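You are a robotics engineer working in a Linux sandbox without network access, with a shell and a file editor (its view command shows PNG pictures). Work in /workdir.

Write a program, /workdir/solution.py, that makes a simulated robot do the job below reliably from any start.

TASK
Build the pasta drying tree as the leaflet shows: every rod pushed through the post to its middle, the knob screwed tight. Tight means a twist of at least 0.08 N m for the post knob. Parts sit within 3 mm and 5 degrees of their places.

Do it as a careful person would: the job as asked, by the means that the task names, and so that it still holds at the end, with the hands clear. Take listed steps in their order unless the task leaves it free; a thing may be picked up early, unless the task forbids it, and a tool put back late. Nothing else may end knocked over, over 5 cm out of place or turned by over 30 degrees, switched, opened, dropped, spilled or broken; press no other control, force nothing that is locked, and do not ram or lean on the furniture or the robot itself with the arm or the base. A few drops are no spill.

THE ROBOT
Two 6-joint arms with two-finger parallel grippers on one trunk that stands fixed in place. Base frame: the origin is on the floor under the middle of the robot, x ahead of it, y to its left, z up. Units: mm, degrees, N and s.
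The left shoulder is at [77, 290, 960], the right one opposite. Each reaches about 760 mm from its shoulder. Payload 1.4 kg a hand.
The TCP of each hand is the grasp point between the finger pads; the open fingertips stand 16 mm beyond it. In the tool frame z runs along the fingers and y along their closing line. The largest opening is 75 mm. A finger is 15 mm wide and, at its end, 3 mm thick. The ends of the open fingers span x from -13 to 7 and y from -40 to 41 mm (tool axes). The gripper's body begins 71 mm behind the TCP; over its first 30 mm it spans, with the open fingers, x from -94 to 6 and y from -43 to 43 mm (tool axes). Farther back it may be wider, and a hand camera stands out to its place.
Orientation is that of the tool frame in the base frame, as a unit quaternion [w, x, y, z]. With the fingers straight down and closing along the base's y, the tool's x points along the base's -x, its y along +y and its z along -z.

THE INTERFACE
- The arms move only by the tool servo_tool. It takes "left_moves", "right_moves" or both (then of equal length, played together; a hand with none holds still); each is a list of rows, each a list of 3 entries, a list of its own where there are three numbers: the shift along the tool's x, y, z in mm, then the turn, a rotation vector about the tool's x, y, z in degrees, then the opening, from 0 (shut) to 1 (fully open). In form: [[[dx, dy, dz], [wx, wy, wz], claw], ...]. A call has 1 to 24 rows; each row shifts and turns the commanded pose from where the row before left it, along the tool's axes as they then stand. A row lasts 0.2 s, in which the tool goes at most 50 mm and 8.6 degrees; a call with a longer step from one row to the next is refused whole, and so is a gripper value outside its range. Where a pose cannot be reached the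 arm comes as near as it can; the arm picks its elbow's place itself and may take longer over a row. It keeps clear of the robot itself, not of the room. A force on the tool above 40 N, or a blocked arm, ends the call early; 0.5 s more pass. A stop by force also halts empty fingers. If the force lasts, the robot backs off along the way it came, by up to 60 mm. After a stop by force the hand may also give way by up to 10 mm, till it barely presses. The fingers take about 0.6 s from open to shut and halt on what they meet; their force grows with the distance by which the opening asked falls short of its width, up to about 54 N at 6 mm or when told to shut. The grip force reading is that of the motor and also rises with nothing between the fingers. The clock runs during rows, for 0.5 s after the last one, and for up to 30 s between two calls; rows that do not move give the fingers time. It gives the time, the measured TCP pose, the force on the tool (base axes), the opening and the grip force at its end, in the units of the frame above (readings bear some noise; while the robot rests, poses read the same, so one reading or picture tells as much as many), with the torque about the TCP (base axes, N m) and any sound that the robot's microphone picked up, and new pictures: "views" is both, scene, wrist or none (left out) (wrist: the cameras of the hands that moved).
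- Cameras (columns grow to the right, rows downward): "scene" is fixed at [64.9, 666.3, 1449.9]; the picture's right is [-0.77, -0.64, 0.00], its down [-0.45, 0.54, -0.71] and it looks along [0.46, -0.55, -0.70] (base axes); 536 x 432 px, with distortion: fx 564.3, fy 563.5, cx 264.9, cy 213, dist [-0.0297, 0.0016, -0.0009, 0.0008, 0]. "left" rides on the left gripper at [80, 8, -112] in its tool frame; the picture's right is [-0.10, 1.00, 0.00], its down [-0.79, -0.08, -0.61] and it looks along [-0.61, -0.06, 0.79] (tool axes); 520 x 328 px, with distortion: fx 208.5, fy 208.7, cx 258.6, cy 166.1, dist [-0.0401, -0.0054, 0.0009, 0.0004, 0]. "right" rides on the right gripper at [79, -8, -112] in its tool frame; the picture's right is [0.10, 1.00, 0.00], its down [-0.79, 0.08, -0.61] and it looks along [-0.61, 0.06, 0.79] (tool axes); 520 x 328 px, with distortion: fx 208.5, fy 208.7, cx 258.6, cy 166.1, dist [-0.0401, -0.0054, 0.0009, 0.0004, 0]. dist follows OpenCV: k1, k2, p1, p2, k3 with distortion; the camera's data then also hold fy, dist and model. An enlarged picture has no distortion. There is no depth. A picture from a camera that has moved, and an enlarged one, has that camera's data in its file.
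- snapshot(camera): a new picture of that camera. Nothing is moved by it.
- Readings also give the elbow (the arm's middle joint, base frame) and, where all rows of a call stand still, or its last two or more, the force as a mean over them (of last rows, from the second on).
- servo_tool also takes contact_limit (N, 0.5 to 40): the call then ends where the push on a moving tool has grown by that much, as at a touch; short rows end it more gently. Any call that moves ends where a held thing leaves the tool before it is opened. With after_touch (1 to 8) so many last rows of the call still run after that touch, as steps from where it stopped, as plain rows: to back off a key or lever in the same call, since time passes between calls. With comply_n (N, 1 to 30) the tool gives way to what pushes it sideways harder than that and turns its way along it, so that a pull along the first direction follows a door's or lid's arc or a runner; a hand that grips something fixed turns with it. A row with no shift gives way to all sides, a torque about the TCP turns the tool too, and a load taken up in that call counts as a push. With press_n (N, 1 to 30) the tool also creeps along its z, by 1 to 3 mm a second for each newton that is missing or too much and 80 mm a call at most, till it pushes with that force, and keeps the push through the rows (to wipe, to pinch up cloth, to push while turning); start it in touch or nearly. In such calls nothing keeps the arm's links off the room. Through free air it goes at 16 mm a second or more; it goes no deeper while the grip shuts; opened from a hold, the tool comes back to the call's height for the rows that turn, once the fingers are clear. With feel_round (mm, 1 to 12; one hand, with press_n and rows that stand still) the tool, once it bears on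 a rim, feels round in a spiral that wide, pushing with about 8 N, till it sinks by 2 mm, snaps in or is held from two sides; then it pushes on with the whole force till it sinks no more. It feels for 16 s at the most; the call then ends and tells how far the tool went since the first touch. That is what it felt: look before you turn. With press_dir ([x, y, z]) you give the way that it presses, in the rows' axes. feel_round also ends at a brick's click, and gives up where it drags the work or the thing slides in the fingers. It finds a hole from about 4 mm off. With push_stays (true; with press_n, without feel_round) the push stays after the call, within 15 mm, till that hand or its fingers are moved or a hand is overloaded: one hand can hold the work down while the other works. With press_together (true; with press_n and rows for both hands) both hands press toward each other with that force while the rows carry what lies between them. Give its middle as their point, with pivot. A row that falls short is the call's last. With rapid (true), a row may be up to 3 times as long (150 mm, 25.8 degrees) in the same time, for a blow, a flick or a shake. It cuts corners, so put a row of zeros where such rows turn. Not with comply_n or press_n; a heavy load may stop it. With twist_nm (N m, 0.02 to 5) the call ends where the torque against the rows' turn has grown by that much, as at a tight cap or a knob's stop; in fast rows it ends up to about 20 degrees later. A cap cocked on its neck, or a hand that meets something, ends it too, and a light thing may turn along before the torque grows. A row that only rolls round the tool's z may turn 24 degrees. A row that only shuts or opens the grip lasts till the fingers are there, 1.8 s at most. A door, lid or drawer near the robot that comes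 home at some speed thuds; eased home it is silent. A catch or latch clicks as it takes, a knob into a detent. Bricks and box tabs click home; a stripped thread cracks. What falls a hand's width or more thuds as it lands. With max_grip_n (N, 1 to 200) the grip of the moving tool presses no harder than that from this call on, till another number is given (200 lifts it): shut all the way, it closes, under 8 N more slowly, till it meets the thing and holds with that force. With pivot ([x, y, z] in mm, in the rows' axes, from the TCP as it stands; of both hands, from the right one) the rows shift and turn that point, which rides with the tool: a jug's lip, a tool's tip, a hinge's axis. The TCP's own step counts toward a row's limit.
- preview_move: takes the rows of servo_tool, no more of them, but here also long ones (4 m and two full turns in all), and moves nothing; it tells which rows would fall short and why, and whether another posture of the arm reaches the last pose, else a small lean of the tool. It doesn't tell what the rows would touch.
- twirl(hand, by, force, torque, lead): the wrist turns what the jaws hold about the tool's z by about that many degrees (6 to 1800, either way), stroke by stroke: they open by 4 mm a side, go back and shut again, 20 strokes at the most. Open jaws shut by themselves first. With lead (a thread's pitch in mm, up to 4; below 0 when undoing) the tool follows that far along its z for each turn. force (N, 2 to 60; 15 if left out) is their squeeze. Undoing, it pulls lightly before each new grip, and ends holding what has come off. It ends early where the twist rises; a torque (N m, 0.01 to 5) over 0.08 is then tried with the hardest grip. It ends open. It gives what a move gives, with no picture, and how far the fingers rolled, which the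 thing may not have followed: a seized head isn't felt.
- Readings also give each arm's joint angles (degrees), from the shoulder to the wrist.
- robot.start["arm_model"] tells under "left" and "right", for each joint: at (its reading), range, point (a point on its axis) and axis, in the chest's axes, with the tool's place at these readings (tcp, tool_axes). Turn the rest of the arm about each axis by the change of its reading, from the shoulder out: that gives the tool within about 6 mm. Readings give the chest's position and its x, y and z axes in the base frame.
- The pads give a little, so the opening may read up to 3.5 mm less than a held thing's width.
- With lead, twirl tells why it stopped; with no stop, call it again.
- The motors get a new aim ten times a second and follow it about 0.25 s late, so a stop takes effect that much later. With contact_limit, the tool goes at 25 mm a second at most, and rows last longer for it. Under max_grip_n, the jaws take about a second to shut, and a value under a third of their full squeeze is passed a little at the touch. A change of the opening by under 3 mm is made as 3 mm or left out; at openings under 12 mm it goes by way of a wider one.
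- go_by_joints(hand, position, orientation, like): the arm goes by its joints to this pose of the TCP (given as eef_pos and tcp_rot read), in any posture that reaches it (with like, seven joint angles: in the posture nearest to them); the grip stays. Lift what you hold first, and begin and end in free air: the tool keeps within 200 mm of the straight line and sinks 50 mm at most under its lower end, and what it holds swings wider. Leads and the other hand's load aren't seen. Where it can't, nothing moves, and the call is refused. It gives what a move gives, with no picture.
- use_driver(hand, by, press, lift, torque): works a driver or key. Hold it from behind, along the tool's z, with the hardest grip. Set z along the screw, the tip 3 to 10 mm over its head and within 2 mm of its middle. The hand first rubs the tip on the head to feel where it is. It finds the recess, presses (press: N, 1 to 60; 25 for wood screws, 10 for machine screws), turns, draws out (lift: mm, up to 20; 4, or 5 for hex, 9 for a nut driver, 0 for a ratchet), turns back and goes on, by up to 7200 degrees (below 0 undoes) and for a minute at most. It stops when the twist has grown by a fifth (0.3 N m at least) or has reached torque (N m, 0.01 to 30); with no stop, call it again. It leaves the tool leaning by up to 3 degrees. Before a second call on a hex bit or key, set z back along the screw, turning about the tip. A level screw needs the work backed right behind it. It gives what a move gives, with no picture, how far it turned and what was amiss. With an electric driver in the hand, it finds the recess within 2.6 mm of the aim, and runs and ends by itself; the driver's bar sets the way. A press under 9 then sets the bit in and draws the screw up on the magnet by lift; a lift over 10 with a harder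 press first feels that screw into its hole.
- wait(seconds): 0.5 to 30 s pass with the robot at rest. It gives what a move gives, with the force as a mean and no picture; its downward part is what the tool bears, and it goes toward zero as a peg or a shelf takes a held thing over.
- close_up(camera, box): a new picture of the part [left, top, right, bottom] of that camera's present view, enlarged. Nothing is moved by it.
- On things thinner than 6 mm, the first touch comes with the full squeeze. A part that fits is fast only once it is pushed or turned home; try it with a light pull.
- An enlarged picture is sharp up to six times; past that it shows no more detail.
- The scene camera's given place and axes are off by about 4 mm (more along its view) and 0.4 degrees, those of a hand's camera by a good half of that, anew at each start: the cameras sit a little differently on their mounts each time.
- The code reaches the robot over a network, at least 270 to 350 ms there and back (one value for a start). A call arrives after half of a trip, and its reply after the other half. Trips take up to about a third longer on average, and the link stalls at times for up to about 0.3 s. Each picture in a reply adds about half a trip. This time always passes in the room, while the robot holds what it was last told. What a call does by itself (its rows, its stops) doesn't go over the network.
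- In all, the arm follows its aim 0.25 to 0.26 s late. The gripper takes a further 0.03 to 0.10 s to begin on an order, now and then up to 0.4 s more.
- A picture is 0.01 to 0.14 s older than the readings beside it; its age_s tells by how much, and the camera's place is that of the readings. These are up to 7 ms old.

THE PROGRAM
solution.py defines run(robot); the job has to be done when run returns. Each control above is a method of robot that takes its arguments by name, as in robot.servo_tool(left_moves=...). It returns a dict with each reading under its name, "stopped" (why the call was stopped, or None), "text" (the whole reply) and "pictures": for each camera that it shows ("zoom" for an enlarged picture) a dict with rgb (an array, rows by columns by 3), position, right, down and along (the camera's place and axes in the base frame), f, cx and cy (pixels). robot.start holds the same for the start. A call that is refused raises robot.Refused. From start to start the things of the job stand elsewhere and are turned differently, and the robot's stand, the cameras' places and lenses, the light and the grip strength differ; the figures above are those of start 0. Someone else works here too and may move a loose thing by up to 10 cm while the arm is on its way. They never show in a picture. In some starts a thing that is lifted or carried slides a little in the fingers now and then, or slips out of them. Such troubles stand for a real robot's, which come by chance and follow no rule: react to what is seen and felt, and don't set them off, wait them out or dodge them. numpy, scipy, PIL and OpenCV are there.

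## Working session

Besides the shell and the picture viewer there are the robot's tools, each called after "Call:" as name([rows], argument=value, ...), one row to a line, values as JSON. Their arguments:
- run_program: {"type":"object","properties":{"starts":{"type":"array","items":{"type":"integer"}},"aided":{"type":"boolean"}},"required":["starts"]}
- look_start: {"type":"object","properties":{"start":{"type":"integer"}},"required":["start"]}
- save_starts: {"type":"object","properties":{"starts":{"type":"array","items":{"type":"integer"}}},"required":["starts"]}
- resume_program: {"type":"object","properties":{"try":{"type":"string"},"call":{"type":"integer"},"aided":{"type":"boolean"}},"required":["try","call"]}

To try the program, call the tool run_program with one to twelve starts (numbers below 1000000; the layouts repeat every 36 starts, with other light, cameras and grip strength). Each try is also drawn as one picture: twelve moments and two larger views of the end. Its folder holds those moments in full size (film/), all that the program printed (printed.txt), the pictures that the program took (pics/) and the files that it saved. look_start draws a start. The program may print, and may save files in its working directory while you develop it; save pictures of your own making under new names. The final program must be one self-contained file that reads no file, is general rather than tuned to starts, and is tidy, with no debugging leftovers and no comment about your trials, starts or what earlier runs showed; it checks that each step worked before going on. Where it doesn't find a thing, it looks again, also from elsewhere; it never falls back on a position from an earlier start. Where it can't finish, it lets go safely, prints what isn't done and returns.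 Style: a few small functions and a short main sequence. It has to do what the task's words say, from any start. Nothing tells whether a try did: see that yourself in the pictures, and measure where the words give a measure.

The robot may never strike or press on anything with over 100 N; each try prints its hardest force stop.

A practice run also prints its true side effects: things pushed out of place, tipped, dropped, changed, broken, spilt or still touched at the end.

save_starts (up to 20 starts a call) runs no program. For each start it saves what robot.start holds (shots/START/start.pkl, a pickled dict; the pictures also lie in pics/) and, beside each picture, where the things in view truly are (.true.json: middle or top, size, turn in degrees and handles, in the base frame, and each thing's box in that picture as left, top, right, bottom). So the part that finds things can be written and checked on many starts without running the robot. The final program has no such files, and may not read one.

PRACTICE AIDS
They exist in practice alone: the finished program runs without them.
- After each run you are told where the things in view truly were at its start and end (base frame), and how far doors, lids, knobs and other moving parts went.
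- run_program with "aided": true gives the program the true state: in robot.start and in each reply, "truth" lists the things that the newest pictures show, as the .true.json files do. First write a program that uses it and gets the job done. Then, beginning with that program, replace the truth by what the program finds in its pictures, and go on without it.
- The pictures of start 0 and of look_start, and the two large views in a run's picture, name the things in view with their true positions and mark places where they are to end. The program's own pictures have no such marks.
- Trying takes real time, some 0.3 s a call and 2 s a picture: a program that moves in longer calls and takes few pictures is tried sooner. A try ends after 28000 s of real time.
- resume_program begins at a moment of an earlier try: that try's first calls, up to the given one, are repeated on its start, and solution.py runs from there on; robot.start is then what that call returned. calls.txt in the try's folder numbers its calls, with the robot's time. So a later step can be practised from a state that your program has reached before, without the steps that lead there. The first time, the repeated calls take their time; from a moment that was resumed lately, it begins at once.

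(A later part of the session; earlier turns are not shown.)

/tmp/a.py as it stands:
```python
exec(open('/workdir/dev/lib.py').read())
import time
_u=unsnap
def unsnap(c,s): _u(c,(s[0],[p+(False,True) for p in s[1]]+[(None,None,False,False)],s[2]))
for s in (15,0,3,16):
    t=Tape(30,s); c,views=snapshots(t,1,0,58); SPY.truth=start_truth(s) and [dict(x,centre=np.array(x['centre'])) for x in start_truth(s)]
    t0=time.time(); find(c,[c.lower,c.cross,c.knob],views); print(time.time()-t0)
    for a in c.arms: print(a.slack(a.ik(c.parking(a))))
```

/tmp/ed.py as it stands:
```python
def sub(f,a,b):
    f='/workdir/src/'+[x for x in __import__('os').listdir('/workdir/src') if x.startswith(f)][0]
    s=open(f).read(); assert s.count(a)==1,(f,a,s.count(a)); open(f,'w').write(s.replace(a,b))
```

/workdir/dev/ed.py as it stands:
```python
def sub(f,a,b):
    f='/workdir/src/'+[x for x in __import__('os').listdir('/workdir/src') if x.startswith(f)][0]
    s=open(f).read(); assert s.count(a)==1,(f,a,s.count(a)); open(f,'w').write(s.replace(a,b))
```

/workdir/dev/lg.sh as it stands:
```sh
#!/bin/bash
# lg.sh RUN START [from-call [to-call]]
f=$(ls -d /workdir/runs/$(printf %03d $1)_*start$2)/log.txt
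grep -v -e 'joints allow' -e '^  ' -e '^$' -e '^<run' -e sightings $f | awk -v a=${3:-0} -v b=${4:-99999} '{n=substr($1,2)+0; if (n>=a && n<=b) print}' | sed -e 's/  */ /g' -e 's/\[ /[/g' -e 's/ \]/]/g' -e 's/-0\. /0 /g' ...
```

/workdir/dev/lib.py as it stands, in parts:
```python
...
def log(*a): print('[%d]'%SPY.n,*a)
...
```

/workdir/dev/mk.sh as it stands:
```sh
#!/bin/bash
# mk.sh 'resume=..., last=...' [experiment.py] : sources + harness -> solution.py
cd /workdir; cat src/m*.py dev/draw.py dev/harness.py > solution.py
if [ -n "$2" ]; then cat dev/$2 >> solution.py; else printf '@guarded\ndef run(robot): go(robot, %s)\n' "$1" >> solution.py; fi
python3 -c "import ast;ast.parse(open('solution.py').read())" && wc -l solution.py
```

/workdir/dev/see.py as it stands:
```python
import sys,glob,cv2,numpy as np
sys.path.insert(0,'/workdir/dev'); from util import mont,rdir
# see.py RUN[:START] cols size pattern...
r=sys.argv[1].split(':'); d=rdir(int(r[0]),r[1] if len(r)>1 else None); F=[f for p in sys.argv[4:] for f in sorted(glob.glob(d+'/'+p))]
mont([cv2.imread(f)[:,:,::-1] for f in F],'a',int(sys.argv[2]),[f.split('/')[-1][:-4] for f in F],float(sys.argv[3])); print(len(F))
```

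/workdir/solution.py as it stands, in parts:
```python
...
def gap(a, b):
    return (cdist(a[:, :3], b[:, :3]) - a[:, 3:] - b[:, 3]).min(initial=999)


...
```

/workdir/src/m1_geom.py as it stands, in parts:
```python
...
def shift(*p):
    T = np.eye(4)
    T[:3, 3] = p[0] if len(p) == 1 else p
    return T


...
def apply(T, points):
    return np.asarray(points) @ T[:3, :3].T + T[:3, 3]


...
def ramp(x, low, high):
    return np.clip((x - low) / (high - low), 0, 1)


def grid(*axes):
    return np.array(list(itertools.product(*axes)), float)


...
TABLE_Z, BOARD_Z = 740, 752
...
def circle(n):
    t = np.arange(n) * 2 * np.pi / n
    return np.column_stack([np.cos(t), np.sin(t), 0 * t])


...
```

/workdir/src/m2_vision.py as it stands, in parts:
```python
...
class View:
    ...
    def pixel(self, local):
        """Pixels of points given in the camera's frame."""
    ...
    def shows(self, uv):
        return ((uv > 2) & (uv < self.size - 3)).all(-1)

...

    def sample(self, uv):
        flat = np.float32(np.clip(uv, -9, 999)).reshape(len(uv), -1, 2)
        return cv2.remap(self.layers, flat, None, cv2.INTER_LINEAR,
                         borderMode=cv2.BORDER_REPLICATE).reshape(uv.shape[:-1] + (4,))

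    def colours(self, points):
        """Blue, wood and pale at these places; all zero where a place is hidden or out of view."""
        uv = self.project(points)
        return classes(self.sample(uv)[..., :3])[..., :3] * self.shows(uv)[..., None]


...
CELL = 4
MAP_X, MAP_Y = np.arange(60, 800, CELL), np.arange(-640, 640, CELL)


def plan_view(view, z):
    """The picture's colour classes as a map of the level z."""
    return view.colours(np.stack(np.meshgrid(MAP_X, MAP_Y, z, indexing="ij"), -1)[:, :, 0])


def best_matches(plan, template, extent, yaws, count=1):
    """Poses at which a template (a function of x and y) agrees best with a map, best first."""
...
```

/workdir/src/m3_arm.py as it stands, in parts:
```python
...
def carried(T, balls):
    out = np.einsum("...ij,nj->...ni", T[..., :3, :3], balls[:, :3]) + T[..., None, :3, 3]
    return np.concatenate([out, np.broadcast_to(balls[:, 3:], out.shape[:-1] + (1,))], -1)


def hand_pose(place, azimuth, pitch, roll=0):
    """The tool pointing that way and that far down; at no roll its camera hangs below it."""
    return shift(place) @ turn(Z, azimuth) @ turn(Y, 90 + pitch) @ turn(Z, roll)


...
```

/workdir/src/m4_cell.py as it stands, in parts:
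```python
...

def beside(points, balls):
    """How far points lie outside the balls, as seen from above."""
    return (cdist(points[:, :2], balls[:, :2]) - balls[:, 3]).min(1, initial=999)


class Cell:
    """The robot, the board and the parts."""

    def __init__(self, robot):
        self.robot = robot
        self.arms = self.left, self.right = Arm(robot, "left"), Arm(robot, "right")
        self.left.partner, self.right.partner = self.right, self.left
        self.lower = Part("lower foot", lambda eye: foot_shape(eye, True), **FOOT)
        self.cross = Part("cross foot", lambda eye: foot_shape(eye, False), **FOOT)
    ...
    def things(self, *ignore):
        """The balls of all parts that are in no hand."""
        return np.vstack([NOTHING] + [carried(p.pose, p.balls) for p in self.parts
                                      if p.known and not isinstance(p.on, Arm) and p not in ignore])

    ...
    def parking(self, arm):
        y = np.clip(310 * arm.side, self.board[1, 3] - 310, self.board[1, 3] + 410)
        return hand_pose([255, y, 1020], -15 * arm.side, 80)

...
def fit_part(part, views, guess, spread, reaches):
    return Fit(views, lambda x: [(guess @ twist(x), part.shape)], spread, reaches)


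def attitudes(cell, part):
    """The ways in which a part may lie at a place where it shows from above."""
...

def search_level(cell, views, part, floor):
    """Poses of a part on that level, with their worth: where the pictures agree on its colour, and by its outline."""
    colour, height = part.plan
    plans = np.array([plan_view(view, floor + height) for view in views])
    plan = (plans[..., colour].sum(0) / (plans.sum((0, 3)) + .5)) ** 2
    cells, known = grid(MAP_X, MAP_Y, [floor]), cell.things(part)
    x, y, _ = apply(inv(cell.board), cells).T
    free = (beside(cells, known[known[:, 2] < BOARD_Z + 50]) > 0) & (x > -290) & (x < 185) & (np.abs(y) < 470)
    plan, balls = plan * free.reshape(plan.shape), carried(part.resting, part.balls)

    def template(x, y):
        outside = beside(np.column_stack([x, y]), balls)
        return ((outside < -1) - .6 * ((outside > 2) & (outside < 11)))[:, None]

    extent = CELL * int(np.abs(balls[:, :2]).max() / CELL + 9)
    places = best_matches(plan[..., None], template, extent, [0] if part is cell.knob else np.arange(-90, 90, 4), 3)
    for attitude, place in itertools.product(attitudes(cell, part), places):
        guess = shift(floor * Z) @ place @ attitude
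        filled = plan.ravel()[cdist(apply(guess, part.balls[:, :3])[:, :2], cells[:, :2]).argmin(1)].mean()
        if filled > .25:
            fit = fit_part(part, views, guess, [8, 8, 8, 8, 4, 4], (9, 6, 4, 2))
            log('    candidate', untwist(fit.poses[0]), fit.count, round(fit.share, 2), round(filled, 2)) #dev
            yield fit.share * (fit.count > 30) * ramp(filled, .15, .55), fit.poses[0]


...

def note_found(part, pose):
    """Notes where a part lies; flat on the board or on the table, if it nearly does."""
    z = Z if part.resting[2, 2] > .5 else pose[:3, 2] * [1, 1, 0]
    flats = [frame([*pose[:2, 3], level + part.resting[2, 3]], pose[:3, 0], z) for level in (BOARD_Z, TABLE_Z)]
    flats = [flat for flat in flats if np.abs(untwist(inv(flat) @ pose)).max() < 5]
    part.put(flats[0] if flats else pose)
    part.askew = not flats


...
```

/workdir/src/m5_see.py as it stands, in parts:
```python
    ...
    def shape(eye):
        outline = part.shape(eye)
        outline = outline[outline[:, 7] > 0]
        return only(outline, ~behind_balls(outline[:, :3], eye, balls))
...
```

```bash
cd /workdir; python3 - <<'E'
exec(open('dev/ed.py').read())
s=open('src/m4_cell.py').read()
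a=s.index('def search_level(cell'); b=s.index('def note_found(')
s=s[:a]+'''def likely_places(cell, views, part, floor):
    """Places on that level where the pictures agree on a part's colour, and a map of that agreement."""
    colour, height = part.plan
    plans = np.array([plan_view(view, floor + height) for view in views])
    x, y, _ = apply(inv(cell.board), MAP).T
    on_table = (x > -290) & (x < 185) & (np.abs(y) < 470)
    plan = (plans[..., colour].sum(0) / (plans.sum((0, 3)) + .5)) ** 2 * on_table.reshape(plans.shape[1:3])
    balls = carried(part.resting, part.balls)

    def template(x, y):
        outside = (cdist(np.column_stack([x, y]), balls[:, :2]) - balls[:, 3]).min(1)
        return ((outside < -1) - .6 * ((outside > 2) & (outside < 11)))[:, None]

    extent = CELL * int(np.abs(balls[:, :2]).max() / CELL + 9)
    places = best_matches(plan[..., None], template, extent, [0] if part is cell.knob else np.arange(-90, 90, 4), 3)
    return [shift(floor * Z) @ place for place in places], plan.ravel()


def search(cell, views, part):
    """The likeliest pose of a lying part anywhere on the table, and how well the pictures bear it out."""
    def judged(guess):
        filled = plan[cdist(apply(guess, part.balls[:, :3])[:, :2], MAP[:, :2]).argmin(1)].mean()
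        if filled < .2:
            return 0, guess
        fit = fit_part(part, views, guess, [8, 8, 8, 8, 4, 4], (9, 6, 4, 2))
        return fit.share * (fit.count > 30) * ramp(filled, .1, .5), fit.poses[0]

    known, found = cell.things(part), []
    views = [view.without(known[known[:, 2] < BOARD_Z + 50]) for view in views]
    for floor in (BOARD_Z, TABLE_Z):
        places, plan = likely_places(cell, views, part, floor)
        for attitude in attitudes(cell, part):
            if all(worth < .6 for worth, _ in found):
                found += [judged(place @ attitude) for place in places]
    log('    candidates', part.name, np.sort([int(100 * w) for w, _ in found])[::-1][:8]) #dev
    return max(found, key=lambda option: option[0])


'''+s[b:]
a=s.index('def beside('); b=s.index('class Cell:')
s=s[:a]+s[b:]
open('src/m4_cell.py','w').write(s)
sub('m2','''    def sample(self, uv):''','''    def without(self, balls):
        """The same view with these balls painted over, as if the robot hid them."""
        view, local = copy.copy(self), apply(inv(self.pose), balls[:, :3])
        view.layers, ahead = self.layers.copy(), local[:, 2] > .5 * norm(local, axis=1)
        radii = balls[ahead, 3] * self.focal[0] / local[ahead, 2] + 1.5
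        for uv, radius in zip(self.pixel(local[ahead]).round().astype(int), radii):
            cv2.circle(view.layers, uv.tolist(), int(radius), (40, 40, 40, 1), -1)
        return view

    def sample(self, uv):''')
sub('m2','''MAP_X, MAP_Y = np.arange(60, 800, CELL), np.arange(-640, 640, CELL)
''','''MAP_X, MAP_Y = np.arange(60, 800, CELL), np.arange(-640, 640, CELL)
MAP = grid(MAP_X, MAP_Y, [0])
''')
sub('m2','view.colours(np.stack(np.meshgrid(MAP_X, MAP_Y, z, indexing="ij"), -1)[:, :, 0])','view.colours((MAP + z * Z).reshape(len(MAP_X), -1, 3))')
sub('m4','hand_pose([255, y, 1020], -15 * arm.side, 80)','hand_pose([255, y, 1015], -15 * arm.side, 76)')
E
python3 /tmp/a.py 2>&1 | sed 's/  */ /g' | cut -c1-130
```

```text
[58] candidates lower foot [72 41 30]
[58] candidates cross foot [59 59 59 58 58 58 47 46]
[58] candidates knob [69 28 24]
[58] search lower foot [483.9 -50.5 763.8 0.1 0.1 -67.2] 0.73 False true [481 -51 764] y113 t0 err [3. 0. 0.]
[58] candidates cross foot [70 53 52 48 42 40 35 35]
[58] candidates knob [69 34 29]
[58] search cross foot [553. 427.2 758.5 -21.4 -0.5 0. ] 0.7 True true [551 428 760] y-179 t22 err [ 2. -1. -1.]
[58] candidates knob [69 0 0]
[58] search knob [365. -79.3 752.2 -2.5 0.3 -0.2] 0.7 False true [363 -79 771] y-138 t0 err [ 2. -0. 0.]
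11.333300352096558
10.508421148017149
11.274620605577766
[58] candidates lower foot [61 48 30]
[58] candidates cross foot [65 48 35]
[58] candidates knob [75 34 30]
[58] search knob [400.3 -80.8 752.6 -0.9 -0.8 0.2] 0.75 False true [397 -80 771] y164 t0 err [ 3. -1. 0.]
[58] candidates lower foot [61 48 30]
[58] candidates cross foot [65 48 35]
[58] search cross foot [451.1 241.4 761.9 -1.1 -0.4 10.7] 0.66 False true [450 241 764] y10 t0 err [1. 0. 0.]
[58] candidates lower foot [61 29 28]
[58] search lower foot [413.6 26.9 764.4 0.1 0.2 3.9] 0.61 False true [411 28 764] y4 t0 err [ 3. -1. 0.]
8.41271162033081
11.691880827163999
11.866573219304286
[55] candidates lower foot [74 55 40]
[55] candidates cross foot [78 57 44]
[55] candidates knob [78 34 23]
[55] search knob [552.4 -78.8 752.3 1.5 -3. 0.3] 0.79 False true [550 -81 771] y53 t0 err [2. 2. 0.]
[55] candidates lower foot [74 55 40]
[55] candidates cross foot [78 57 44]
[55] search cross foot [490. 281.2 762. 1.4 -0.1 0.4] 0.78 False true [491 278 764] y0 t0 err [-1. 3. 0.]
[55] candidates lower foot [74 30 29]
[55] search lower foot [467.7 59.2 762.9 -0.7 -0.5 47.5] 0.74 False true [467 57 764] y47 t0 err [1. 2. 0.]
8.646054744720459
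9.146741887165206
14.483991423601339
[58] candidates lower foot [70 51 34]
[58] candidates cross foot [68 53 39]
[58] candidates knob [38 36 36 36 35 35 35 34]
[58] search lower foot [363.1 -49.6 764.1 -0.8 -1. 84.8] 0.7 False true [361 -51 764] y-95 t0 err [2. 1. 0.]
[58] candidates cross foot [68 41 39]
[58] candidates knob [61 33 30]
[58] search cross foot [294.7 125.5 763.7 0.9 0.4 1. ] 0.69 False true [293 124 764] y1 t0 err [2. 1. 0.]
[58] candidates knob [66 61 0]
[58] search knob [377.5 -10.4 738.1 -0.8 -0. 0.2] 0.66 False true [ 179 -132 771] y119 t0 err [199. 122. -12.]
11.98551607131958
10.774053793558167
13.109414115655355
```

```bash
cd /workdir; python3 - <<'E'
exec(open('dev/ed.py').read())
sub('m4','        if filled < .2:\n','        if filled < .2 or gap(carried(guess, part.balls), known) < -12:\n')
sub('m4','fit.share * (fit.count > 30) * ramp(filled, .1, .5)','fit.count / (fit.shows.sum() + 12) * ramp(filled, .1, .5)')
E
python3 /tmp/a.py 2>&1 | grep search | sed 's/  */ /g' | cut -c1-130; dev/mk.sh 'last=6'
```

```text
[58] search lower foot [483.9 -50.5 763.8 0.1 0.1 -67.2] 0.72 False true [481 -51 764] y113 t0 err [3. 0. 0.]
[58] search knob [365. -79.3 752.2 -2.5 0.3 -0.2] 0.69 False true [363 -79 771] y-138 t0 err [ 2. -0. 0.]
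[58] search cross foot [553. 427.2 758.5 -21.4 -0.5 0. ] 0.69 True true [551 428 760] y-179 t22 err [ 2. -1. -1.]
[58] search knob [400.3 -80.8 752.6 -0.9 -0.8 0.2] 0.74 False true [397 -80 771] y164 t0 err [ 3. -1. 0.]
[58] search cross foot [451.1 241.4 761.9 -1.1 -0.4 10.7] 0.65 False true [450 241 764] y10 t0 err [1. 0. 0.]
[58] search lower foot [413.6 26.9 764.4 0.1 0.2 3.9] 0.61 False true [411 28 764] y4 t0 err [ 3. -1. 0.]
[55] search cross foot [490. 281.2 762. 1.4 -0.1 0.4] 0.77 False true [491 278 764] y0 t0 err [-1. 3. 0.]
[55] search knob [552.4 -78.8 752.3 1.5 -3. 0.3] 0.77 False true [550 -81 771] y53 t0 err [2. 2. 0.]
[55] search lower foot [467.7 59.2 762.9 -0.7 -0.5 47.5] 0.74 False true [467 57 764] y47 t0 err [1. 2. 0.]
[58] search lower foot [363.1 -49.6 764.1 -0.8 -1. 84.8] 0.7 False true [361 -51 764] y-95 t0 err [2. 1. 0.]
[58] search cross foot [294.7 125.5 763.7 0.9 0.4 1. ] 0.68 False true [293 124 764] y1 t0 err [2. 1. 0.]
[58] search knob [ 178.9 -130.8 751.4 -1.5 3.3 -0. ] 0.6 False true [ 179 -132 771] y119 t0 err [-0. 1. 0.]
1957 solution.py
```

Call:
run_program(starts=[0,3,15,7], aided=true)

```text
start 0: the program ran to its end; ended at 309 s after 135 calls; force stops 0; side effects: none; picture: runs/031_start0/film.png
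truly, at the start (base frame, mm): lower foot middle [411.0, 28.0, 764.0], turned 4.0 degrees; cross foot middle [450.0, 241.0, 764.0], turned 10.0 degrees; drilled post middle [622.0, 46.0, 774.0], turned -138.0 degrees; drying rod middle [488.0, 398.0, 765.0], turned -1.0 degrees; drying rod middle [487.0, 358.0, 765.0], turned -1.0 degrees; drying rod middle [487.0, 318.0, 765.0], turned -1.0 degrees; drying rod middle [482.0, -152.0, 765.0], turned -1.0 degrees; drying rod middle [481.0, -192.0, 765.0], turned -1.0 degrees; drying rod middle [481.0, -232.0, 765.0], turned -1.0 degrees; drying rod middle [480.0, -272.0, 765.0], turned -1.0 degrees; drying rod middle [480.0, -312.0, 765.0], turned -1.0 degrees; post knob middle [397.0, -80.0, 771.0], turned 164.0 degrees; dowel board middle [484.0, 43.0, 757.0], turned -91.0 degrees
truly, at the end (base frame, mm): lower foot middle [412.0, 14.0, 764.0], turned -32.0 degrees; cross foot middle [412.0, 13.0, 764.0], turned -122.0 degrees; drilled post middle [622.0, 46.0, 774.0], turned -138.0 degrees; drying rod middle [488.0, 398.0, 765.0], turned -1.0 degrees; drying rod middle [487.0, 358.0, 765.0], turned -1.0 degrees; drying rod middle [487.0, 318.0, 765.0], turned -1.0 degrees; drying rod middle [482.0, -152.0, 765.0], turned -1.0 degrees; drying rod middle [481.0, -192.0, 765.0], turned -1.0 degrees; drying rod middle [481.0, -232.0, 765.0], turned -1.0 degrees; drying rod middle [480.0, -272.0, 765.0], turned -1.0 degrees; drying rod middle [480.0, -312.0, 765.0], turned -1.0 degrees; post knob middle [560.0, 106.0, 771.0], turned -167.0 degrees; dowel board middle [484.0, 43.0, 757.0], turned -91.0 degrees
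the post cannot be moved
the post cannot be moved
the post cannot be moved
the post cannot be moved
the post cannot be moved
the post cannot be moved
the post cannot be moved
the post cannot be moved
FAILED stand the post

start 3: the program ran to its end; ended at 785 s after 405 calls; force stops 0; side effects: pasta foot on the floor; picture: runs/031_start3/film.png
truly, at the start (base frame, mm): lower foot middle [467.0, 57.0, 764.0], turned 47.0 degrees; cross foot middle [491.0, 278.0, 764.0], turned 0.0 degrees; drilled post middle [659.0, 78.0, 774.0], turned -137.0 degrees; drying rod middle [522.0, 428.0, 765.0], turned 0.0 degrees; drying rod middle [522.0, 388.0, 765.0], turned 0.0 degrees; drying rod middle [521.0, 348.0, 765.0], turned 0.0 degrees; drying rod middle [521.0, -122.0, 765.0], turned 0.0 degrees; drying rod middle [521.0, -162.0, 765.0], turned 0.0 degrees; drying rod middle [521.0, -202.0, 765.0], turned 0.0 degrees; drying rod middle [521.0, -242.0, 765.0], turned 0.0 degrees; drying rod middle [520.0, -282.0, 765.0], turned 0.0 degrees; post knob middle [550.0, -81.0, 771.0], turned 53.0 degrees; dowel board middle [521.0, 73.0, 757.0], turned -90.0 degrees
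truly, at the end (base frame, mm): lower foot middle [243.0, 15.0, 49.0], turned 148.0 degrees; cross foot middle [179.0, 127.0, 58.0], turned 150.0 degrees; drilled post middle [477.0, 295.0, 780.0], turned -24.0 degrees; drying rod middle [522.0, 428.0, 765.0], turned 0.0 degrees; drying rod middle [523.0, 388.0, 765.0], turned 0.0 degrees; drying rod middle [539.0, 196.0, 782.0], turned -54.0 degrees; drying rod middle [504.0, 273.0, 775.0], turned -23.0 degrees; drying rod middle [521.0, -162.0, 765.0], turned 0.0 degrees; drying rod middle [521.0, -202.0, 765.0], turned 0.0 degrees; drying rod middle [521.0, -242.0, 765.0], turned 0.0 degrees; drying rod middle [520.0, -282.0, 765.0], turned 0.0 degrees; post knob middle [550.0, -81.0, 771.0], turned 53.0 degrees; dowel board middle [521.0, 73.0, 757.0], turned -90.0 degrees
the rod is not where it was
the rod is not where it was
the rod is not where it was
the rod is not where it was
the rod is not where it was
the rod is not where it was
the rod is not where it was
the post is not where it was
FAILED fit rod 2

start 15: the program ran to its end; ended at 235 s after 108 calls; force stops 0; side effects: none; picture: runs/031_start15/film.png
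truly, at the start (base frame, mm): lower foot middle [481.0, -51.0, 764.0], turned 113.0 degrees; cross foot middle [551.0, 428.0, 760.0], turned -179.0 degrees; drilled post middle [667.0, 22.0, 774.0], turned -136.0 degrees; drying rod middle [523.0, 369.0, 765.0], turned 1.0 degrees; drying rod middle [524.0, 329.0, 765.0], turned 1.0 degrees; drying rod middle [524.0, 289.0, 765.0], turned 1.0 degrees; drying rod middle [532.0, -181.0, 765.0], turned 1.0 degrees; drying rod middle [533.0, -221.0, 765.0], turned 1.0 degrees; drying rod middle [534.0, -261.0, 765.0], turned 1.0 degrees; drying rod middle [534.0, -301.0, 765.0], turned 1.0 degrees; drying rod middle [535.0, -341.0, 765.0], turned 1.0 degrees; post knob middle [363.0, -79.0, 771.0], turned -138.0 degrees; dowel board middle [529.0, 14.0, 757.0], turned -89.0 degrees
truly, at the end (base frame, mm): lower foot middle [460.0, 0.0, 764.0], turned 132.0 degrees; cross foot middle [551.0, 428.0, 760.0], turned -179.0 degrees; drilled post middle [667.0, 22.0, 774.0], turned -136.0 degrees; drying rod middle [523.0, 369.0, 765.0], turned 1.0 degrees; drying rod middle [524.0, 329.0, 765.0], turned 1.0 degrees; drying rod middle [524.0, 289.0, 765.0], turned 1.0 degrees; drying rod middle [532.0, -181.0, 765.0], turned 1.0 degrees; drying rod middle [533.0, -221.0, 765.0], turned 1.0 degrees; drying rod middle [534.0, -261.0, 765.0], turned 1.0 degrees; drying rod middle [534.0, -301.0, 765.0], turned 1.0 degrees; drying rod middle [535.0, -341.0, 765.0], turned 1.0 degrees; post knob middle [504.0, 193.0, 771.0], turned -152.0 degrees
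truly, parts that move: brown carton back bottom flap turns from 90 (shut) to 0 (open) degrees: 0 at the start, 0 to 0 on the way, 0 at the end; brown carton right bottom flap turns from 90 (shut) to 0 (open) degrees: -0 at the start, -0 to -0 on the way, -0 at the end
the knob is not where it was
the knob is not where it was
the knob is not where it was
the cross foot cannot be moved
the cross foot cannot be moved
the cross foot cannot be moved
the cross foot cannot be moved
the cross foot cannot be moved
the cross foot cannot be moved
the cross foot cannot be moved
the cross foot cannot be moved
FAILED mount the cross foot

start 7: the program ran to its end; ended at 841 s after 437 calls; force stops 0; side effects: none; picture: runs/031_start7/film.png
truly, at the start (base frame, mm): lower foot middle [343.0, -114.0, 764.0], turned -90.0 degrees; cross foot middle [343.0, 91.0, 764.0], turned 0.0 degrees; drilled post middle [511.0, -109.0, 774.0], turned -137.0 degrees; drying rod middle [374.0, 241.0, 765.0], turned 0.0 degrees; drying rod middle [374.0, 201.0, 765.0], turned 0.0 degrees; drying rod middle [374.0, 161.0, 765.0], turned 0.0 degrees; drying rod middle [372.0, -309.0, 765.0], turned 0.0 degrees; drying rod middle [372.0, -349.0, 765.0], turned 0.0 degrees; drying rod middle [372.0, -389.0, 765.0], turned 0.0 degrees; drying rod middle [372.0, -429.0, 765.0], turned 0.0 degrees; drying rod middle [372.0, -469.0, 765.0], turned 0.0 degrees; post knob middle [420.0, -145.0, 771.0], turned 65.0 degrees; dowel board middle [373.0, -114.0, 757.0], turned -90.0 degrees; drying tree leaflet middle [678.0, 73.0, 873.0], turned -88.0 degrees
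truly, at the end (base frame, mm): lower foot middle [358.0, 5.0, 764.0], turned -42.0 degrees; cross foot middle [358.0, 5.0, 764.0], turned 48.0 degrees; drilled post middle [358.0, 6.0, 916.0], turned -42.0 degrees; drying rod middle [374.0, 241.0, 765.0], turned 0.0 degrees; drying rod middle [374.0, 201.0, 765.0], turned 0.0 degrees; drying rod middle [351.0, -196.0, 757.0], turned 145.0 degrees; drying rod middle [355.0, 9.0, 905.0], turned -42.0 degrees; drying rod middle [372.0, -349.0, 765.0], turned 0.0 degrees; drying rod middle [372.0, -389.0, 765.0], turned 0.0 degrees; drying rod middle [372.0, -429.0, 765.0], turned 0.0 degrees; drying rod middle [372.0, -469.0, 765.0], turned 0.0 degrees; post knob middle [280.0, -262.0, 771.0], turned 76.0 degrees; dowel board middle [373.0, -114.0, 757.0], turned -90.0 degrees; orange middle [81.0, 628.0, 832.0], turned -86.0 degrees; apple middle [148.0, 654.0, 827.0], turned -160.0 degrees; mandarin middle [139.0, 679.0, 878.0], turned 160.0 degrees
the rod is not where it was
the rod is not at its middle
the rod is not in the hand
the rod cannot be moved
the rod cannot be moved
the rod cannot be moved
the rod cannot be moved
the rod cannot be moved
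FAILED fit rod 1
```

```bash
cd /workdir; dev/lg.sh 31 0 110 | grep -v -e 'err \[' -e readings | cut -c1-200 | head -24; echo; dev/lg.sh 31 15 58 | grep -v -e readings -e candid | cut -c1-180 | head -40
```

```text
[116] obs left [0.2 0.6 -0.5 -0.1 -0.2 -0.1] right [0 0 0 0 0 0] lower [0.2 0.1 0 0 0 0] cross [0.2 0.1 -0.1 0 0 -0.1] 76/82 54/66 74/118 106/130 [155]
[116] joint [-0.5 -0.6 -0.8 0 0 -0.2] [-0.3 0.7 -1]
[120] obs left [-0.1 0.1 -0.1 0 -0.1 0] right [0 0 0 0 0 0] lower [0.7 -0.2 0 0 0 0.2] cross [0 -0.3 0.2 0 0 0.1] 84/94 51/65 76/103 96/121 [164]
[120] joint [0.1 0 13.6 -0.2 0 0.1] [0.6 0.6 1]
[125] obs left [0.2 0 1.2 0.2 0 0] right [0 0 0 0 0 0] lower [-1.6 1.5 0 0 0 0.3] cross [-0.1 -0.1 0.2 -0.2 0.2 0.2] 83/100 51/67 74/101 105/115 [155]
[125] joint [0.6 0.6 23.1 -0.3 -0.2 0.1] [2.5 -1.8 -2.9]
[127] fingers left 62 61.6
[130] obs left [-2 0 0.8 -0.1 -0.1 0.4] right [0 0 0 0 0 0] lower [0.1 -0.5 0 0 0 -0.2] cross [0.2 0.1 1.1 0 0 0] 93/104 64/75 80/117 74/81 [197]
[130] seated [0.2 -0.1 24.1 0 0 0]
[130] === checkpoint 4 call 130 t 280.4 real 183 cpu 39
[130] === STEP 4 stand the post
[130] fetch post left -1.9 [7.1 3.5 69.4 123.2 28.5 -103.4]
[130] TROUBLE the post cannot be moved stand_post:1508 slot_in:1455 fetch:1378 set_aside:1345
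[130] fetch post left -1.9 [7.1 3.5 69.4 123.2 28.5 -103.4]
[130] TROUBLE the post cannot be moved stand_post:1508 slot_in:1455 fetch:1378 set_aside:1345
[130] fetch post left -1.9 [7.1 3.5 69.4 123.2 28.5 -103.4]
[130] TROUBLE the post cannot be moved stand_post:1508 slot_in:1455 fetch:1378 set_aside:1345
[130] fetch post left -1.9 [7.1 3.5 69.4 123.2 28.5 -103.4]
[130] TROUBLE the post cannot be moved stand_post:1508 slot_in:1455 fetch:1378 set_aside:1345
[130] fetch post left -1.9 [7.1 3.5 69.4 123.2 28.5 -103.4]
[130] TROUBLE the post cannot be moved stand_post:1508 slot_in:1455 fetch:1378 set_aside:1345
[130] fetch post left -1.9 [7.1 3.5 69.4 123.2 28.5 -103.4]
[130] TROUBLE the post cannot be moved stand_post:1508 slot_in:1455 fetch:1378 set_aside:1345
[130] fetch post left -1.9 [7.1 3.5 69.4 123.2 28.5 -103.4]

[58] search lower foot [484.5 -50.2 763.8 0 0.1 -67] 0.67 False true [481 -51 764] y113 t0 err [4 1 0]
[58] search cross foot [556 432.9 756.1 -22.9 -0.2 2.6] 0.67 True true [551 428 760] y-179 t22 err [5 5 -4]
[58] search knob [366.4 -79 752 -2.4 -1.9 0.1] 0.62 False true [363 -79 771] y-138 t0 err [3 0 0]
[58] === checkpoint 1 call 58 t 116.0 real 97 cpu 31
[58] === STEP 1 choose the site
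[58] site [461.9 0 764 0 0 -48] 5.556978528874314
[58] === checkpoint 2 call 58 t 116.0 real 107 cpu 39
[58] === STEP 2 lay the lower foot
[59] said ["left hand out of reach, approached as far as the arm can: row 17 (row 17: the arm would meet the robot's body; short by 4.0 mm and 0.0 degrees)"]
[60] obs left [1.1 2.1 -2.9 0 0.1 -0.1] knob [2.9 -2.1 0 0 0 0] 53/56 [33]
[60] knob true [363 -79 771] y-138 t0 err [6 -2 0]
[62] obs left [1 -0.2 1 0 0 0] knob [-0.7 2 0 0 0 -0.1] 54/58 [35]
[62] knob true [363 -79 771] y-138 t0 err [6 0 0]
[65] fingers left 0 32.2
[67] obs left [0 0 0 0 0 0] knob [0.9 -0.3 7.8 -0.8 -2.8 1.5] 14/50 [-6, -6, -6, -6, -7, -5, -2, -6, -5, -10, -2, -6, 0, -10, -6, 0]
[67] TROUBLE the knob is not where it was lay_lower_foot:1493 set_aside:1347 pick:1295 observe:1916 observe:1169
[72] obs left [1.2 1.7 -3.8 0.1 -1 -0.2] knob [-1.4 1.6 1.1 -0.3 -0.2 0] 19/49 [-4, 1, -5, -5, -5, -5, -5, 1, -5, 4, -4, -5, -5, -5, -2, -5]
[72] TROUBLE the knob is not where it was lay_lower_foot:1493 set_aside:1348 put_down:1307 observe:1916 observe:1169
[76] obs left [3.1 -2.8 2.3 1 -1.9 1] knob [-1.4 1.5 1.3 0.1 0.2 -0.1] 16/48 [-5, 0, -2, -3, -3, -3, -3, -3, -3, -3, -3, -3, -3, -3, -6, -3]
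[76] TROUBLE the knob is not where it was lay_lower_foot:1497 fetch:1368 set_aside:1348 put_down:1307 observe:1916 observe:1169
[80] obs left [-2.2 -4.2 -0.2 0.6 -0.8 0.2] knob [-1.6 3.8 2 -1.4 -0.2 0.4] 30/55 [-5, 0, 9, 0, 10, 10, 10, 1, 10, 10, 10, -3, 0, 10, -8, -2]
[80] knob true [510 194 819] y-152 t1 err [9 -7 -2]
[82] fingers left 54 54.0
[84] obs left [-1.7 0.1 -0.7 0 -0.1 0] knob [-2.7 0.2 0 0 0 -0.1] 58/58 [40]
[84] knob true [504 193 771] y-152 t0 err [7 -4 0]
[84] fetch lower foot left 29.7 [45 0 9 -173.9 0 46.6]
[89] obs left [0.6 0.5 -0.5 0 0.1 0] lower [-0.1 -0.8 0 0 0 -0.3] 105/116 [71]
[89] lower foot true [481 -51 764] y113 t0 err [3 0 0]
[91] obs left [0 0 0 0 0.1 0] lower [0.3 -0.1 0 0 0 0.1] 96/112 [62]
[91] lower foot true [481 -51 764] y113 t0 err [4 0 0]
[93] fingers left 0 43.4
[95] obs left [0 0 0 0 0 0] lower [-0.4 -0.6 0.1 -0.3 -0.4 -0.2] 79/104 [46]
[95] lower foot true [479 -50 810] y113 t1 err [6 1 1]
[98] obs left [0 0 0 0 0 0] lower [0 -0.1 -0.1 0.1 0 0] 77/104 [45]
[98] lower foot true [457 1 807] y132 t1 err [5 1 0]
[100] fingers left 62 61.6
[102] obs left [0 -0.1 0.2 0 0.1 0] lower [0.2 0.5 0 0 0 0.4] 108/115 [72]
[102] lower foot true [460 0 764] y132 t0 err [5 0 0]
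[102] === checkpoint 3 call 102 t 220.6 real 150 cpu 42
[102] === STEP 3 mount the cross foot
```

```bash
cd /workdir; dev/lg.sh 31 3 56 | grep -e STEP -e TROUBLE -e joint -e offset -e fetch -e choose -e seated -e 'search' | cut -c1-150
```

```text
[71] === STEP 3 mount the cross foot
[71] fetch cross foot left 9.2 [45 0 9 0 165 0]
[90] joint [-0.3 -3.3 -19.1 1.5 0 0] [0 0.3 -2.3]
[97] joint [-1.9 1.2 -3.7 -0.1 0.3 0] [-0.4 0.7 -0.9]
[101] joint [-0.1 -0.7 -1.2 0.7 -0.1 -0.3] [0.9 -1.4 -1.3]
[105] joint [0.2 0.1 16.5 0.6 -0.1 -0.1] [-0.3 -0.3 -0.2]
[109] joint [0.4 0.5 22.3 -0.5 0.3 0.4] [-3.2 1 -1.8]
[113] joint [0.2 0.1 23.5 0.1 0.1 0.4] [-1.4 0.7 -0.5]
[118] seated [0.3 0.2 24.2 0 0.6 0]
[118] === STEP 4 stand the post
[118] fetch post left 10.5 [6.2 4.9 69.4 115.4 39.7 -96.9]
[138] joint [2.5 1.4 -20.9 0.5 0.8 -0.4] [1.5 -0.7 -2.9]
[144] joint [-1.4 -3.2 -2.7 -0.1 0.1 0.6] [-0.7 -0.6 -2.6]
[148] joint [-0.4 0.4 -1.6 0 0 -0.1] [1.1 -1.3 -1.8]
[152] joint [0.5 0.7 7.1 -0.1 0.3 -0.3] [-1.4 0.3 -0.3]
[156] joint [0.7 0.4 15.3 -0.1 0.1 -0.2] [1.8 -1.7 -2.7]
[160] joint [-0.2 -0.2 22 0 -0.3 -0.4] [-0.4 -1.6 -1.5]
[165] seated [0 0 22 0.3 0.1 0]
[165] === STEP 5 fit rod 1
[165] choose [(24, 0), (19, -6), (19, 6), (18, -12), (19, 12), (14, -18), (17, -18), (8, 18), (8, 18), (13, -24), (17, -24), (-4, 24), (-4, 24), (13, 
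[165] fetch rod right 24.5 [-6.8 0 81.8 142.8 0 109.6]
[186] joint [-41 7.2 41 -3.2 1 0.2] [1.1 -0.1 -1.1]
[191] joint [0.7 -0.5 -4.5 -2 1.5 0.4] [2.4 0.6 -1.1]
[196] joint [0 -1.2 -3.1 -2.2 0.8 -0.2] [1.4 0.5 -0.6]
[201] joint [0.1 0.3 -3.5 -2.7 1.1 0.2] [1.6 0.5 0]
[205] joint [0.1 -1.2 6.8 -3 1.1 0.1] [2.4 0.6 -0.3]
[209] joint [0.6 -0.4 36.5 -1.2 1 0.1] [2.4 0.8 -0.7]
[214] offset -120.9 lean [0.2 -0.2] [-1.3 -0.6 0.9]
[218] offset -120.6 lean [0.1 -0.2] [-2.7 0.1 0.8]
[225] offset -81.8 lean [0.1 1.6] [2 0.5 -1]
[229] offset -38.8 lean [0 0.9] [3.2 0.4 -1.1]
[233] offset -4.3 lean [-0.1 1] [2.3 0.5 -0.3]
[237] offset 3.1 lean [-0.2 0.5] [1.9 0.4 -1.9]
[242] offset 4.1 lean [0.1 -0.3] [-0.3 0.3 -0.2]
[246] offset 4.1 lean [0 -0.3] [-1.9 -0.7 -0.3]
[252] offset -2.3 lean [0.3 -1.8] [-1.8 -0.9 1.6]
[257] offset -4.0 lean [0.2 -0.2] [0.6 -0.2 -0.6]
[261] offset -4.0 lean [0.3 -0.1] [1.4 0.8 -1.7]
[269] offset -0.7 lean [0 0.9] [2.2 0.9 -0.4]
[274] offset 0.8 lean [0.4 -0.2] [-0.9 -0.4 0.3]
[275] === STEP 6 fit rod 2
[275] choose [(24, 0), (19, -6), (19, 6), (0, 6), (18, -12), (18, 12), (9, 12), (18, -18), (18, 18), (1, 18), (18, -24), (8, 24), (-2, 24), (17, -30),
[275] fetch rod left 24.3 [-6.8 0 81.8 142.8 0 109.6]
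[297] TROUBLE the rod is not where it was fit_rod:1689 thread_rod:1611 see:1413 observe:1916 observe:1169
[298] choose [(29, 0)]
[298] fetch rod left 28.8 [-4.1 -0.2 81.8 142.1 0 109.9]
[306] joint [-41.8 0.9 41 -3.4 1.1 0.2] [0.6 -1.4 -0.3]
[314] TROUBLE the rod is not where it was fit_rod:1689 thread_rod:1614 line_up:1426 see:1413 observe:1916 observe:1169
[315] choose [(29, 0)]
[315] fetch rod left 28.8 [-4.8 -0.2 82.3 141.7 0 110.5]
[323] TROUBLE the rod is not where it was fit_rod:1689 thread_rod:1611 see:1413 observe:1916 observe:1169
[324] choose [(29, 0)]
[324] fetch rod left 28.8 [-4.8 -0.2 82.3 141.7 0 110.5]
[332] joint [-49.2 0.4 42.1 -2.7 -4.7 0.3] [1 -1.2 -0.1]
[340] TROUBLE the rod is not where it was fit_rod:1689 thread_rod:1614 line_up:1426 see:1413 observe:1916 observe:1169
[341] choose [(23, 0)]
[341] fetch rod left 22.8 [-4.6 -0.3 82.8 147 0 102.9]
[349] TROUBLE the rod is not where it was fit_rod:1689 thread_rod:1611 see:1413 observe:1916 observe:1169
[350] choose [(23, 0)]
[350] fetch rod left 22.8 [-4.6 -0.3 82.8 147 0 102.9]
[358] TROUBLE the rod is not where it was fit_rod:1689 thread_rod:1611 see:1413 observe:1916 observe:1169
[359] choose [(23, 0)]
[359] fetch rod left 22.8 [-4.6 -0.3 82.8 147 0 102.9]
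[367] joint [-41.2 0.3 45 -2.3 0.5 -0.1] [1.4 -1.4 -0.7]
[375] joint [0 0.2 -3.8 -2.7 1.3 -0.1] [1 -1.7 -0.5]
[379] joint [0.2 -0.1 8.2 -2.5 1.5 -0.1] [1.2 -2.3 -0.7]
[383] TROUBLE the rod is not where it was fit_rod:1689 thread_rod:1624 see:1413 observe:1916 observe:1169
[384] choose [(23, 0)]
[384] fetch rod left 22.7 [-4.6 -0.2 82.7 147.4 0.1 102.4]
[392] TROUBLE the post is not where it was fit_rod:1689 thread_rod:1611 see:1413 observe:1916 observe:1169
```

```bash
cd /workdir; dev/lg.sh 31 3 283 300 | cut -c1-230;  dev/lg.sh 31 3 379 386 | cut -c1-230; cp runs/031_start3/o0297_obs.jpg /tmp/; python3 dev/see.py 31:3 1 0.8 o0297* o0314* o0383*; cp pics/a.png pics/b.png; python3 dev/see.py 31:15 2 1 o0065* o0062* o0067* o0072* o0080*
```

```text
[284] obs left [0.1 0 0.5 0 0 0] rod [-0.7 0.2 0 0 0 0.1] 151/152 [105]
[284] rod true [521 348 765] y0 t0 err [-2 4 0]
[286] fingers left 0 9.0
[288] obs left [0 0 0 0 0 0] rod [0.1 -0.6 -1.2 0.4 -0.3 0.3] 73/89 [47]
[288] rod true [520 348 814] y0 t0 err [-3 3 2]
[297] obs left [-0.3 1 2.2 0.5 0 -0.2] right [-1.8 -0.7 3.6 -0.2 -0.2 0.1] post [1.4 0.3 0 0.4 -0.2 -1] rod [-0.9 0 -0.7 0 -3.4 0] 125/161 47/88 141/186 10/72 [130, 121, 125, 120, 134, 135, 135, 130, 134, 130, 131, 123, 115, 134, 
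[297] TROUBLE the rod is not where it was fit_rod:1689 thread_rod:1611 see:1413 observe:1916 observe:1169
[298] choose [(29, 0)]
[298] fetch rod left 28.8 [-4.1 -0.2 81.8 142.1 0 109.9]
[379] obs left [-0.1 0.8 0.3 0 0 0] right [0 0 0 0 0 0] post [0.1 -0.1 0.5 0 0 0.3] rod [0.5 0 -0.1 -0.1 0 -0.1] 58/87 40/114 128/195 82/160 [107, 111, 36, 107, 107, 111, 110, 107, 108, 110, 107, 86, 94, 90, 110, 108]
[379] post true [454 43 916] y-32 t0 err [2 2 1] | rod true [376 -84 933] y-122 t59 err [1 2 1]
[379] joint [0.2 -0.1 8.2 -2.5 1.5 -0.1] [1.2 -2.3 -0.7]
[383] obs left [-0.2 0.3 0.1 -0.1 0 0] right [0 0 0.1 0 0 0] post [0.2 0.5 0.5 -1.5 0.7 -0.3] rod [0 -0.3 0.3 -0.1 0.1 -0.3] 98/140 35/114 115/186 82/185 [110, 110, 111, 116, 68, 117, 115, 117, 120, 116, 118, 106, 118, 104, 76, 47
[383] TROUBLE the rod is not where it was fit_rod:1689 thread_rod:1624 see:1413 observe:1916 observe:1169
[384] choose [(23, 0)]
[384] fetch rod left 22.7 [-4.6 -0.2 82.7 147.4 0.1 102.4]
3
4
```

View /workdir/pics/b.png

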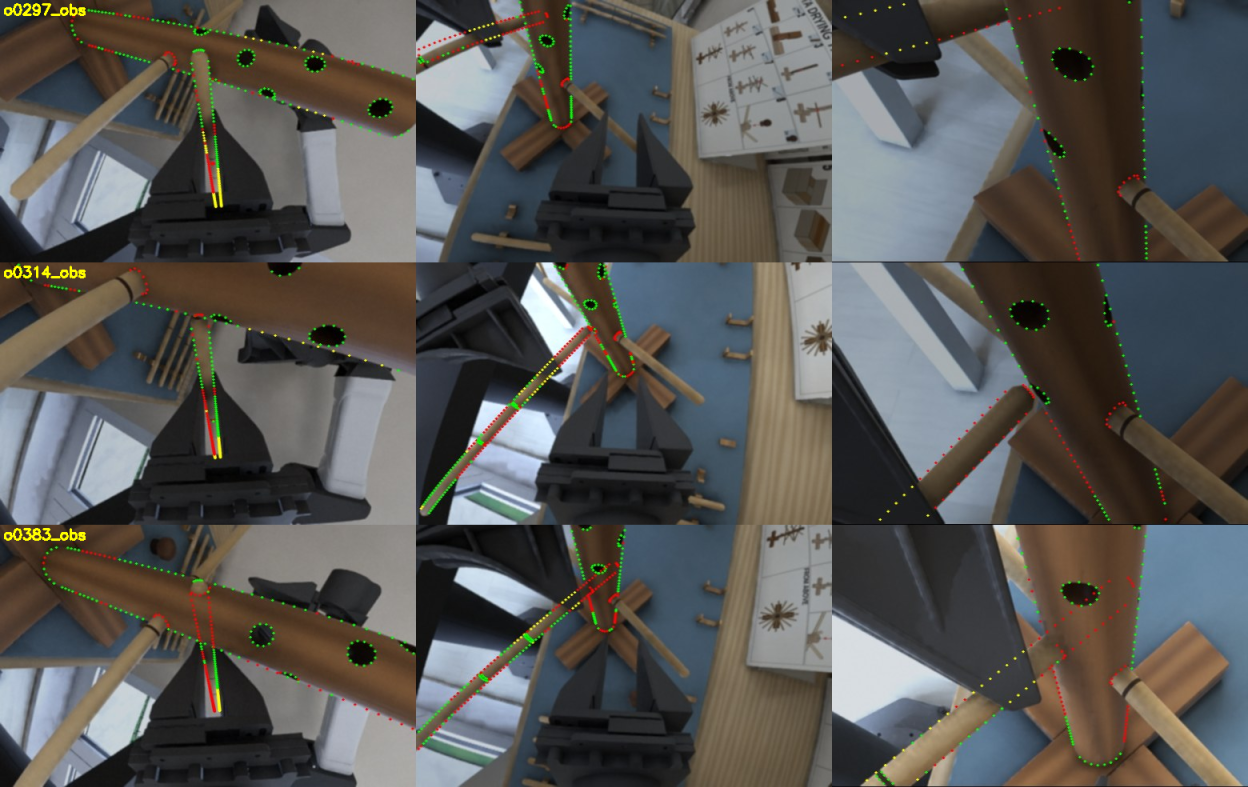

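View /workdir/pics/a.png

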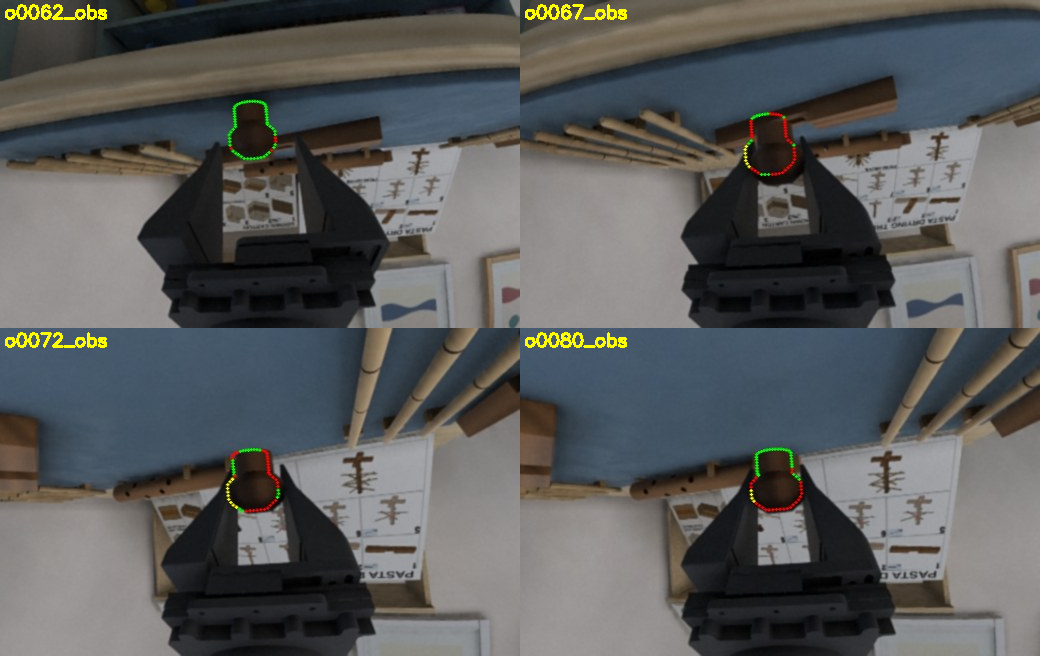

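```bash
cd /workdir; dev/lg.sh 31 7 56 | grep -e STEP -e TROUBLE -e joint -e offset -e fetch -e seated -e 'search' | cut -c1-130 | tail -n +12 | head -60
```

```text
[143] joint [-0.2 -0.1 18.7 0.1 -0.1 0.2] [0.4 -0.2 -0.4]
[147] joint [-0.4 -0.1 23.5 -0.2 -0.5 0] [1 0.4 1.6]
[152] seated [-0.3 0.1 24.4 -0.1 -0.4 0]
[152] === STEP 4 stand the post
[152] fetch post left 9.1 [6.2 4.9 69.4 115.4 39.7 -96.9]
[171] joint [6.3 3.8 -18.5 0 1.3 0.8] [0.7 -1.9 -3.9]
[176] joint [-0.1 -0.4 -0.6 0 -0.1 0] [-0.9 0.1 -1.2]
[180] joint [-3 -1.1 1.8 0.1 -0.9 -0.2] [-2.1 0.9 -0.2]
[185] joint [-4.5 -2.4 0 0.4 -0.9 0.3] [0.3 1.3 -1.7]
[190] joint [1.3 1 1.8 0.1 0 -0.5] [-0.8 1.6 -0.2]
[194] joint [1.1 1.4 13 -0.5 0.3 -0.3] [-0.9 -0.6 -1.5]
[198] joint [1.5 1.2 22.8 -0.3 0.1 -0.4] [-0.6 -0.5 -2.3]
[203] seated [0.1 0 21.2 0.2 -0.1 0]
[203] === STEP 5 fit rod 1
[203] fetch rod right 22.1 [-7 0 80 127.3 0 127.3]
[225] TROUBLE the rod is not where it was fit_rod:1689 thread_rod:1611 see:1413 observe:1916 observe:1169
[226] fetch rod right 32.5 [-6.6 0.5 78.7 -128.5 0.9 -125.5]
[234] joint [-43.2 3.6 31.7 -1.9 3.6 0.4] [1.9 0.9 -0.8]
[242] joint [-0.5 -1.5 -2.9 -1.8 2.4 -0.1] [3.4 0.4 0.6]
[246] joint [0.2 -0.3 -3.6 -1.7 2.1 -0.2] [3.1 -0.4 -0.6]
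[250] joint [0.3 0.5 8.7 -1.9 2.2 0] [1.8 -0.1 0.2]
[254] joint [0.9 -0.4 39.2 -0.7 1.6 -0.2] [1.9 0.9 0.1]
[259] offset -114.9 lean [-0.3 0.4] [0.9 -0.2 0.9]
[263] offset -115.0 lean [-0.3 0.4] [-2.9 0.1 0]
[269] offset -84.5 lean [0.2 1] [0.2 0.5 -0.2]
[273] offset -50.9 lean [0.2 0.6] [3.3 0.6 -0.6]
[277] offset -17.6 lean [-0.1 0.7] [3.1 0.4 0.3]
[281] offset -13.5 lean [0.1 1.9] [2.8 0.3 0.9]
[285] offset -12.4 lean [0.1 1.8] [2.9 0.3 -0.3]
[289] offset -12.2 lean [0.2 1.7] [1 1.5 0.4]
[293] offset -12.1 lean [-0.1 1.7] [1.2 0.6 -0.2]
[297] offset -12.1 lean [-0.2 1.5] [0.8 0.7 -0.4]
[301] offset -12.3 lean [-0.2 1.5] [1.6 1.1 0]
[305] offset -12.2 lean [-0.2 1.7] [1.6 1.1 0.3]
[310] offset -21.1 lean [0.1 0.3] [0.6 -0.2 0.3]
[314] offset -21.1 lean [0.2 0.3] [-1.6 -0.1 -0.5]
[320] offset -2.0 lean [-0.2 1.1] [1.2 0 0.2]
[324] offset 3.8 lean [0.2 1.4] [1.8 1.2 0.6]
[329] offset 6.6 lean [0.2 0.2] [-0.3 0.6 0.1]
[333] offset 6.6 lean [0.2 0.2] [-0.3 1.7 0]
[341] offset 4.3 lean [0.4 -2.5] [-2.3 -0.9 -0.6]
[345] offset 1.4 lean [0.2 -2.7] [1.1 0.9 0.4]
[349] offset -2.3 lean [-0.6 -1.8] [1.7 1.3 0]
[354] offset -2.8 lean [0.1 0.3] [-0.1 -0.3 0.3]
[358] offset -2.8 lean [0 0.3] [2.7 1 0.2]
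[366] offset 3.9 lean [0.1 1.2] [2.3 0.1 0.4]
[371] offset 4.3 lean [0 0.2] [0 0.6 0.5]
[371] TROUBLE the rod is not at its middle fit_rod:1689 centre_rod:1685
[372] fetch rod None -99 None
[394] fetch rod None -99 None
[415] fetch rod None -99 None
[429] TROUBLE the rod is not in the hand fit_rod:1689 thread_rod:1602 fetch:1378 set_aside:1347 pick:1291 check_grip:1270
[433] search rod [354.5 -199.3 761.4 27.4 87.3 -27.2] 0.84 False true [351 -196 757] y145 t5 err [4 -3 1]
[433] fetch rod None -99 None
[433] TROUBLE the rod cannot be moved fit_rod:1689 thread_rod:1602 fetch:1378 set_aside:1345
[433] fetch rod None -99 None
[433] TROUBLE the rod cannot be moved fit_rod:1689 thread_rod:1602 fetch:1378 set_aside:1345
[433] fetch rod None -99 None
[433] TROUBLE the rod cannot be moved fit_rod:1689 thread_rod:1602 fetch:1378 set_aside:1345
[433] fetch rod None -99 None
```

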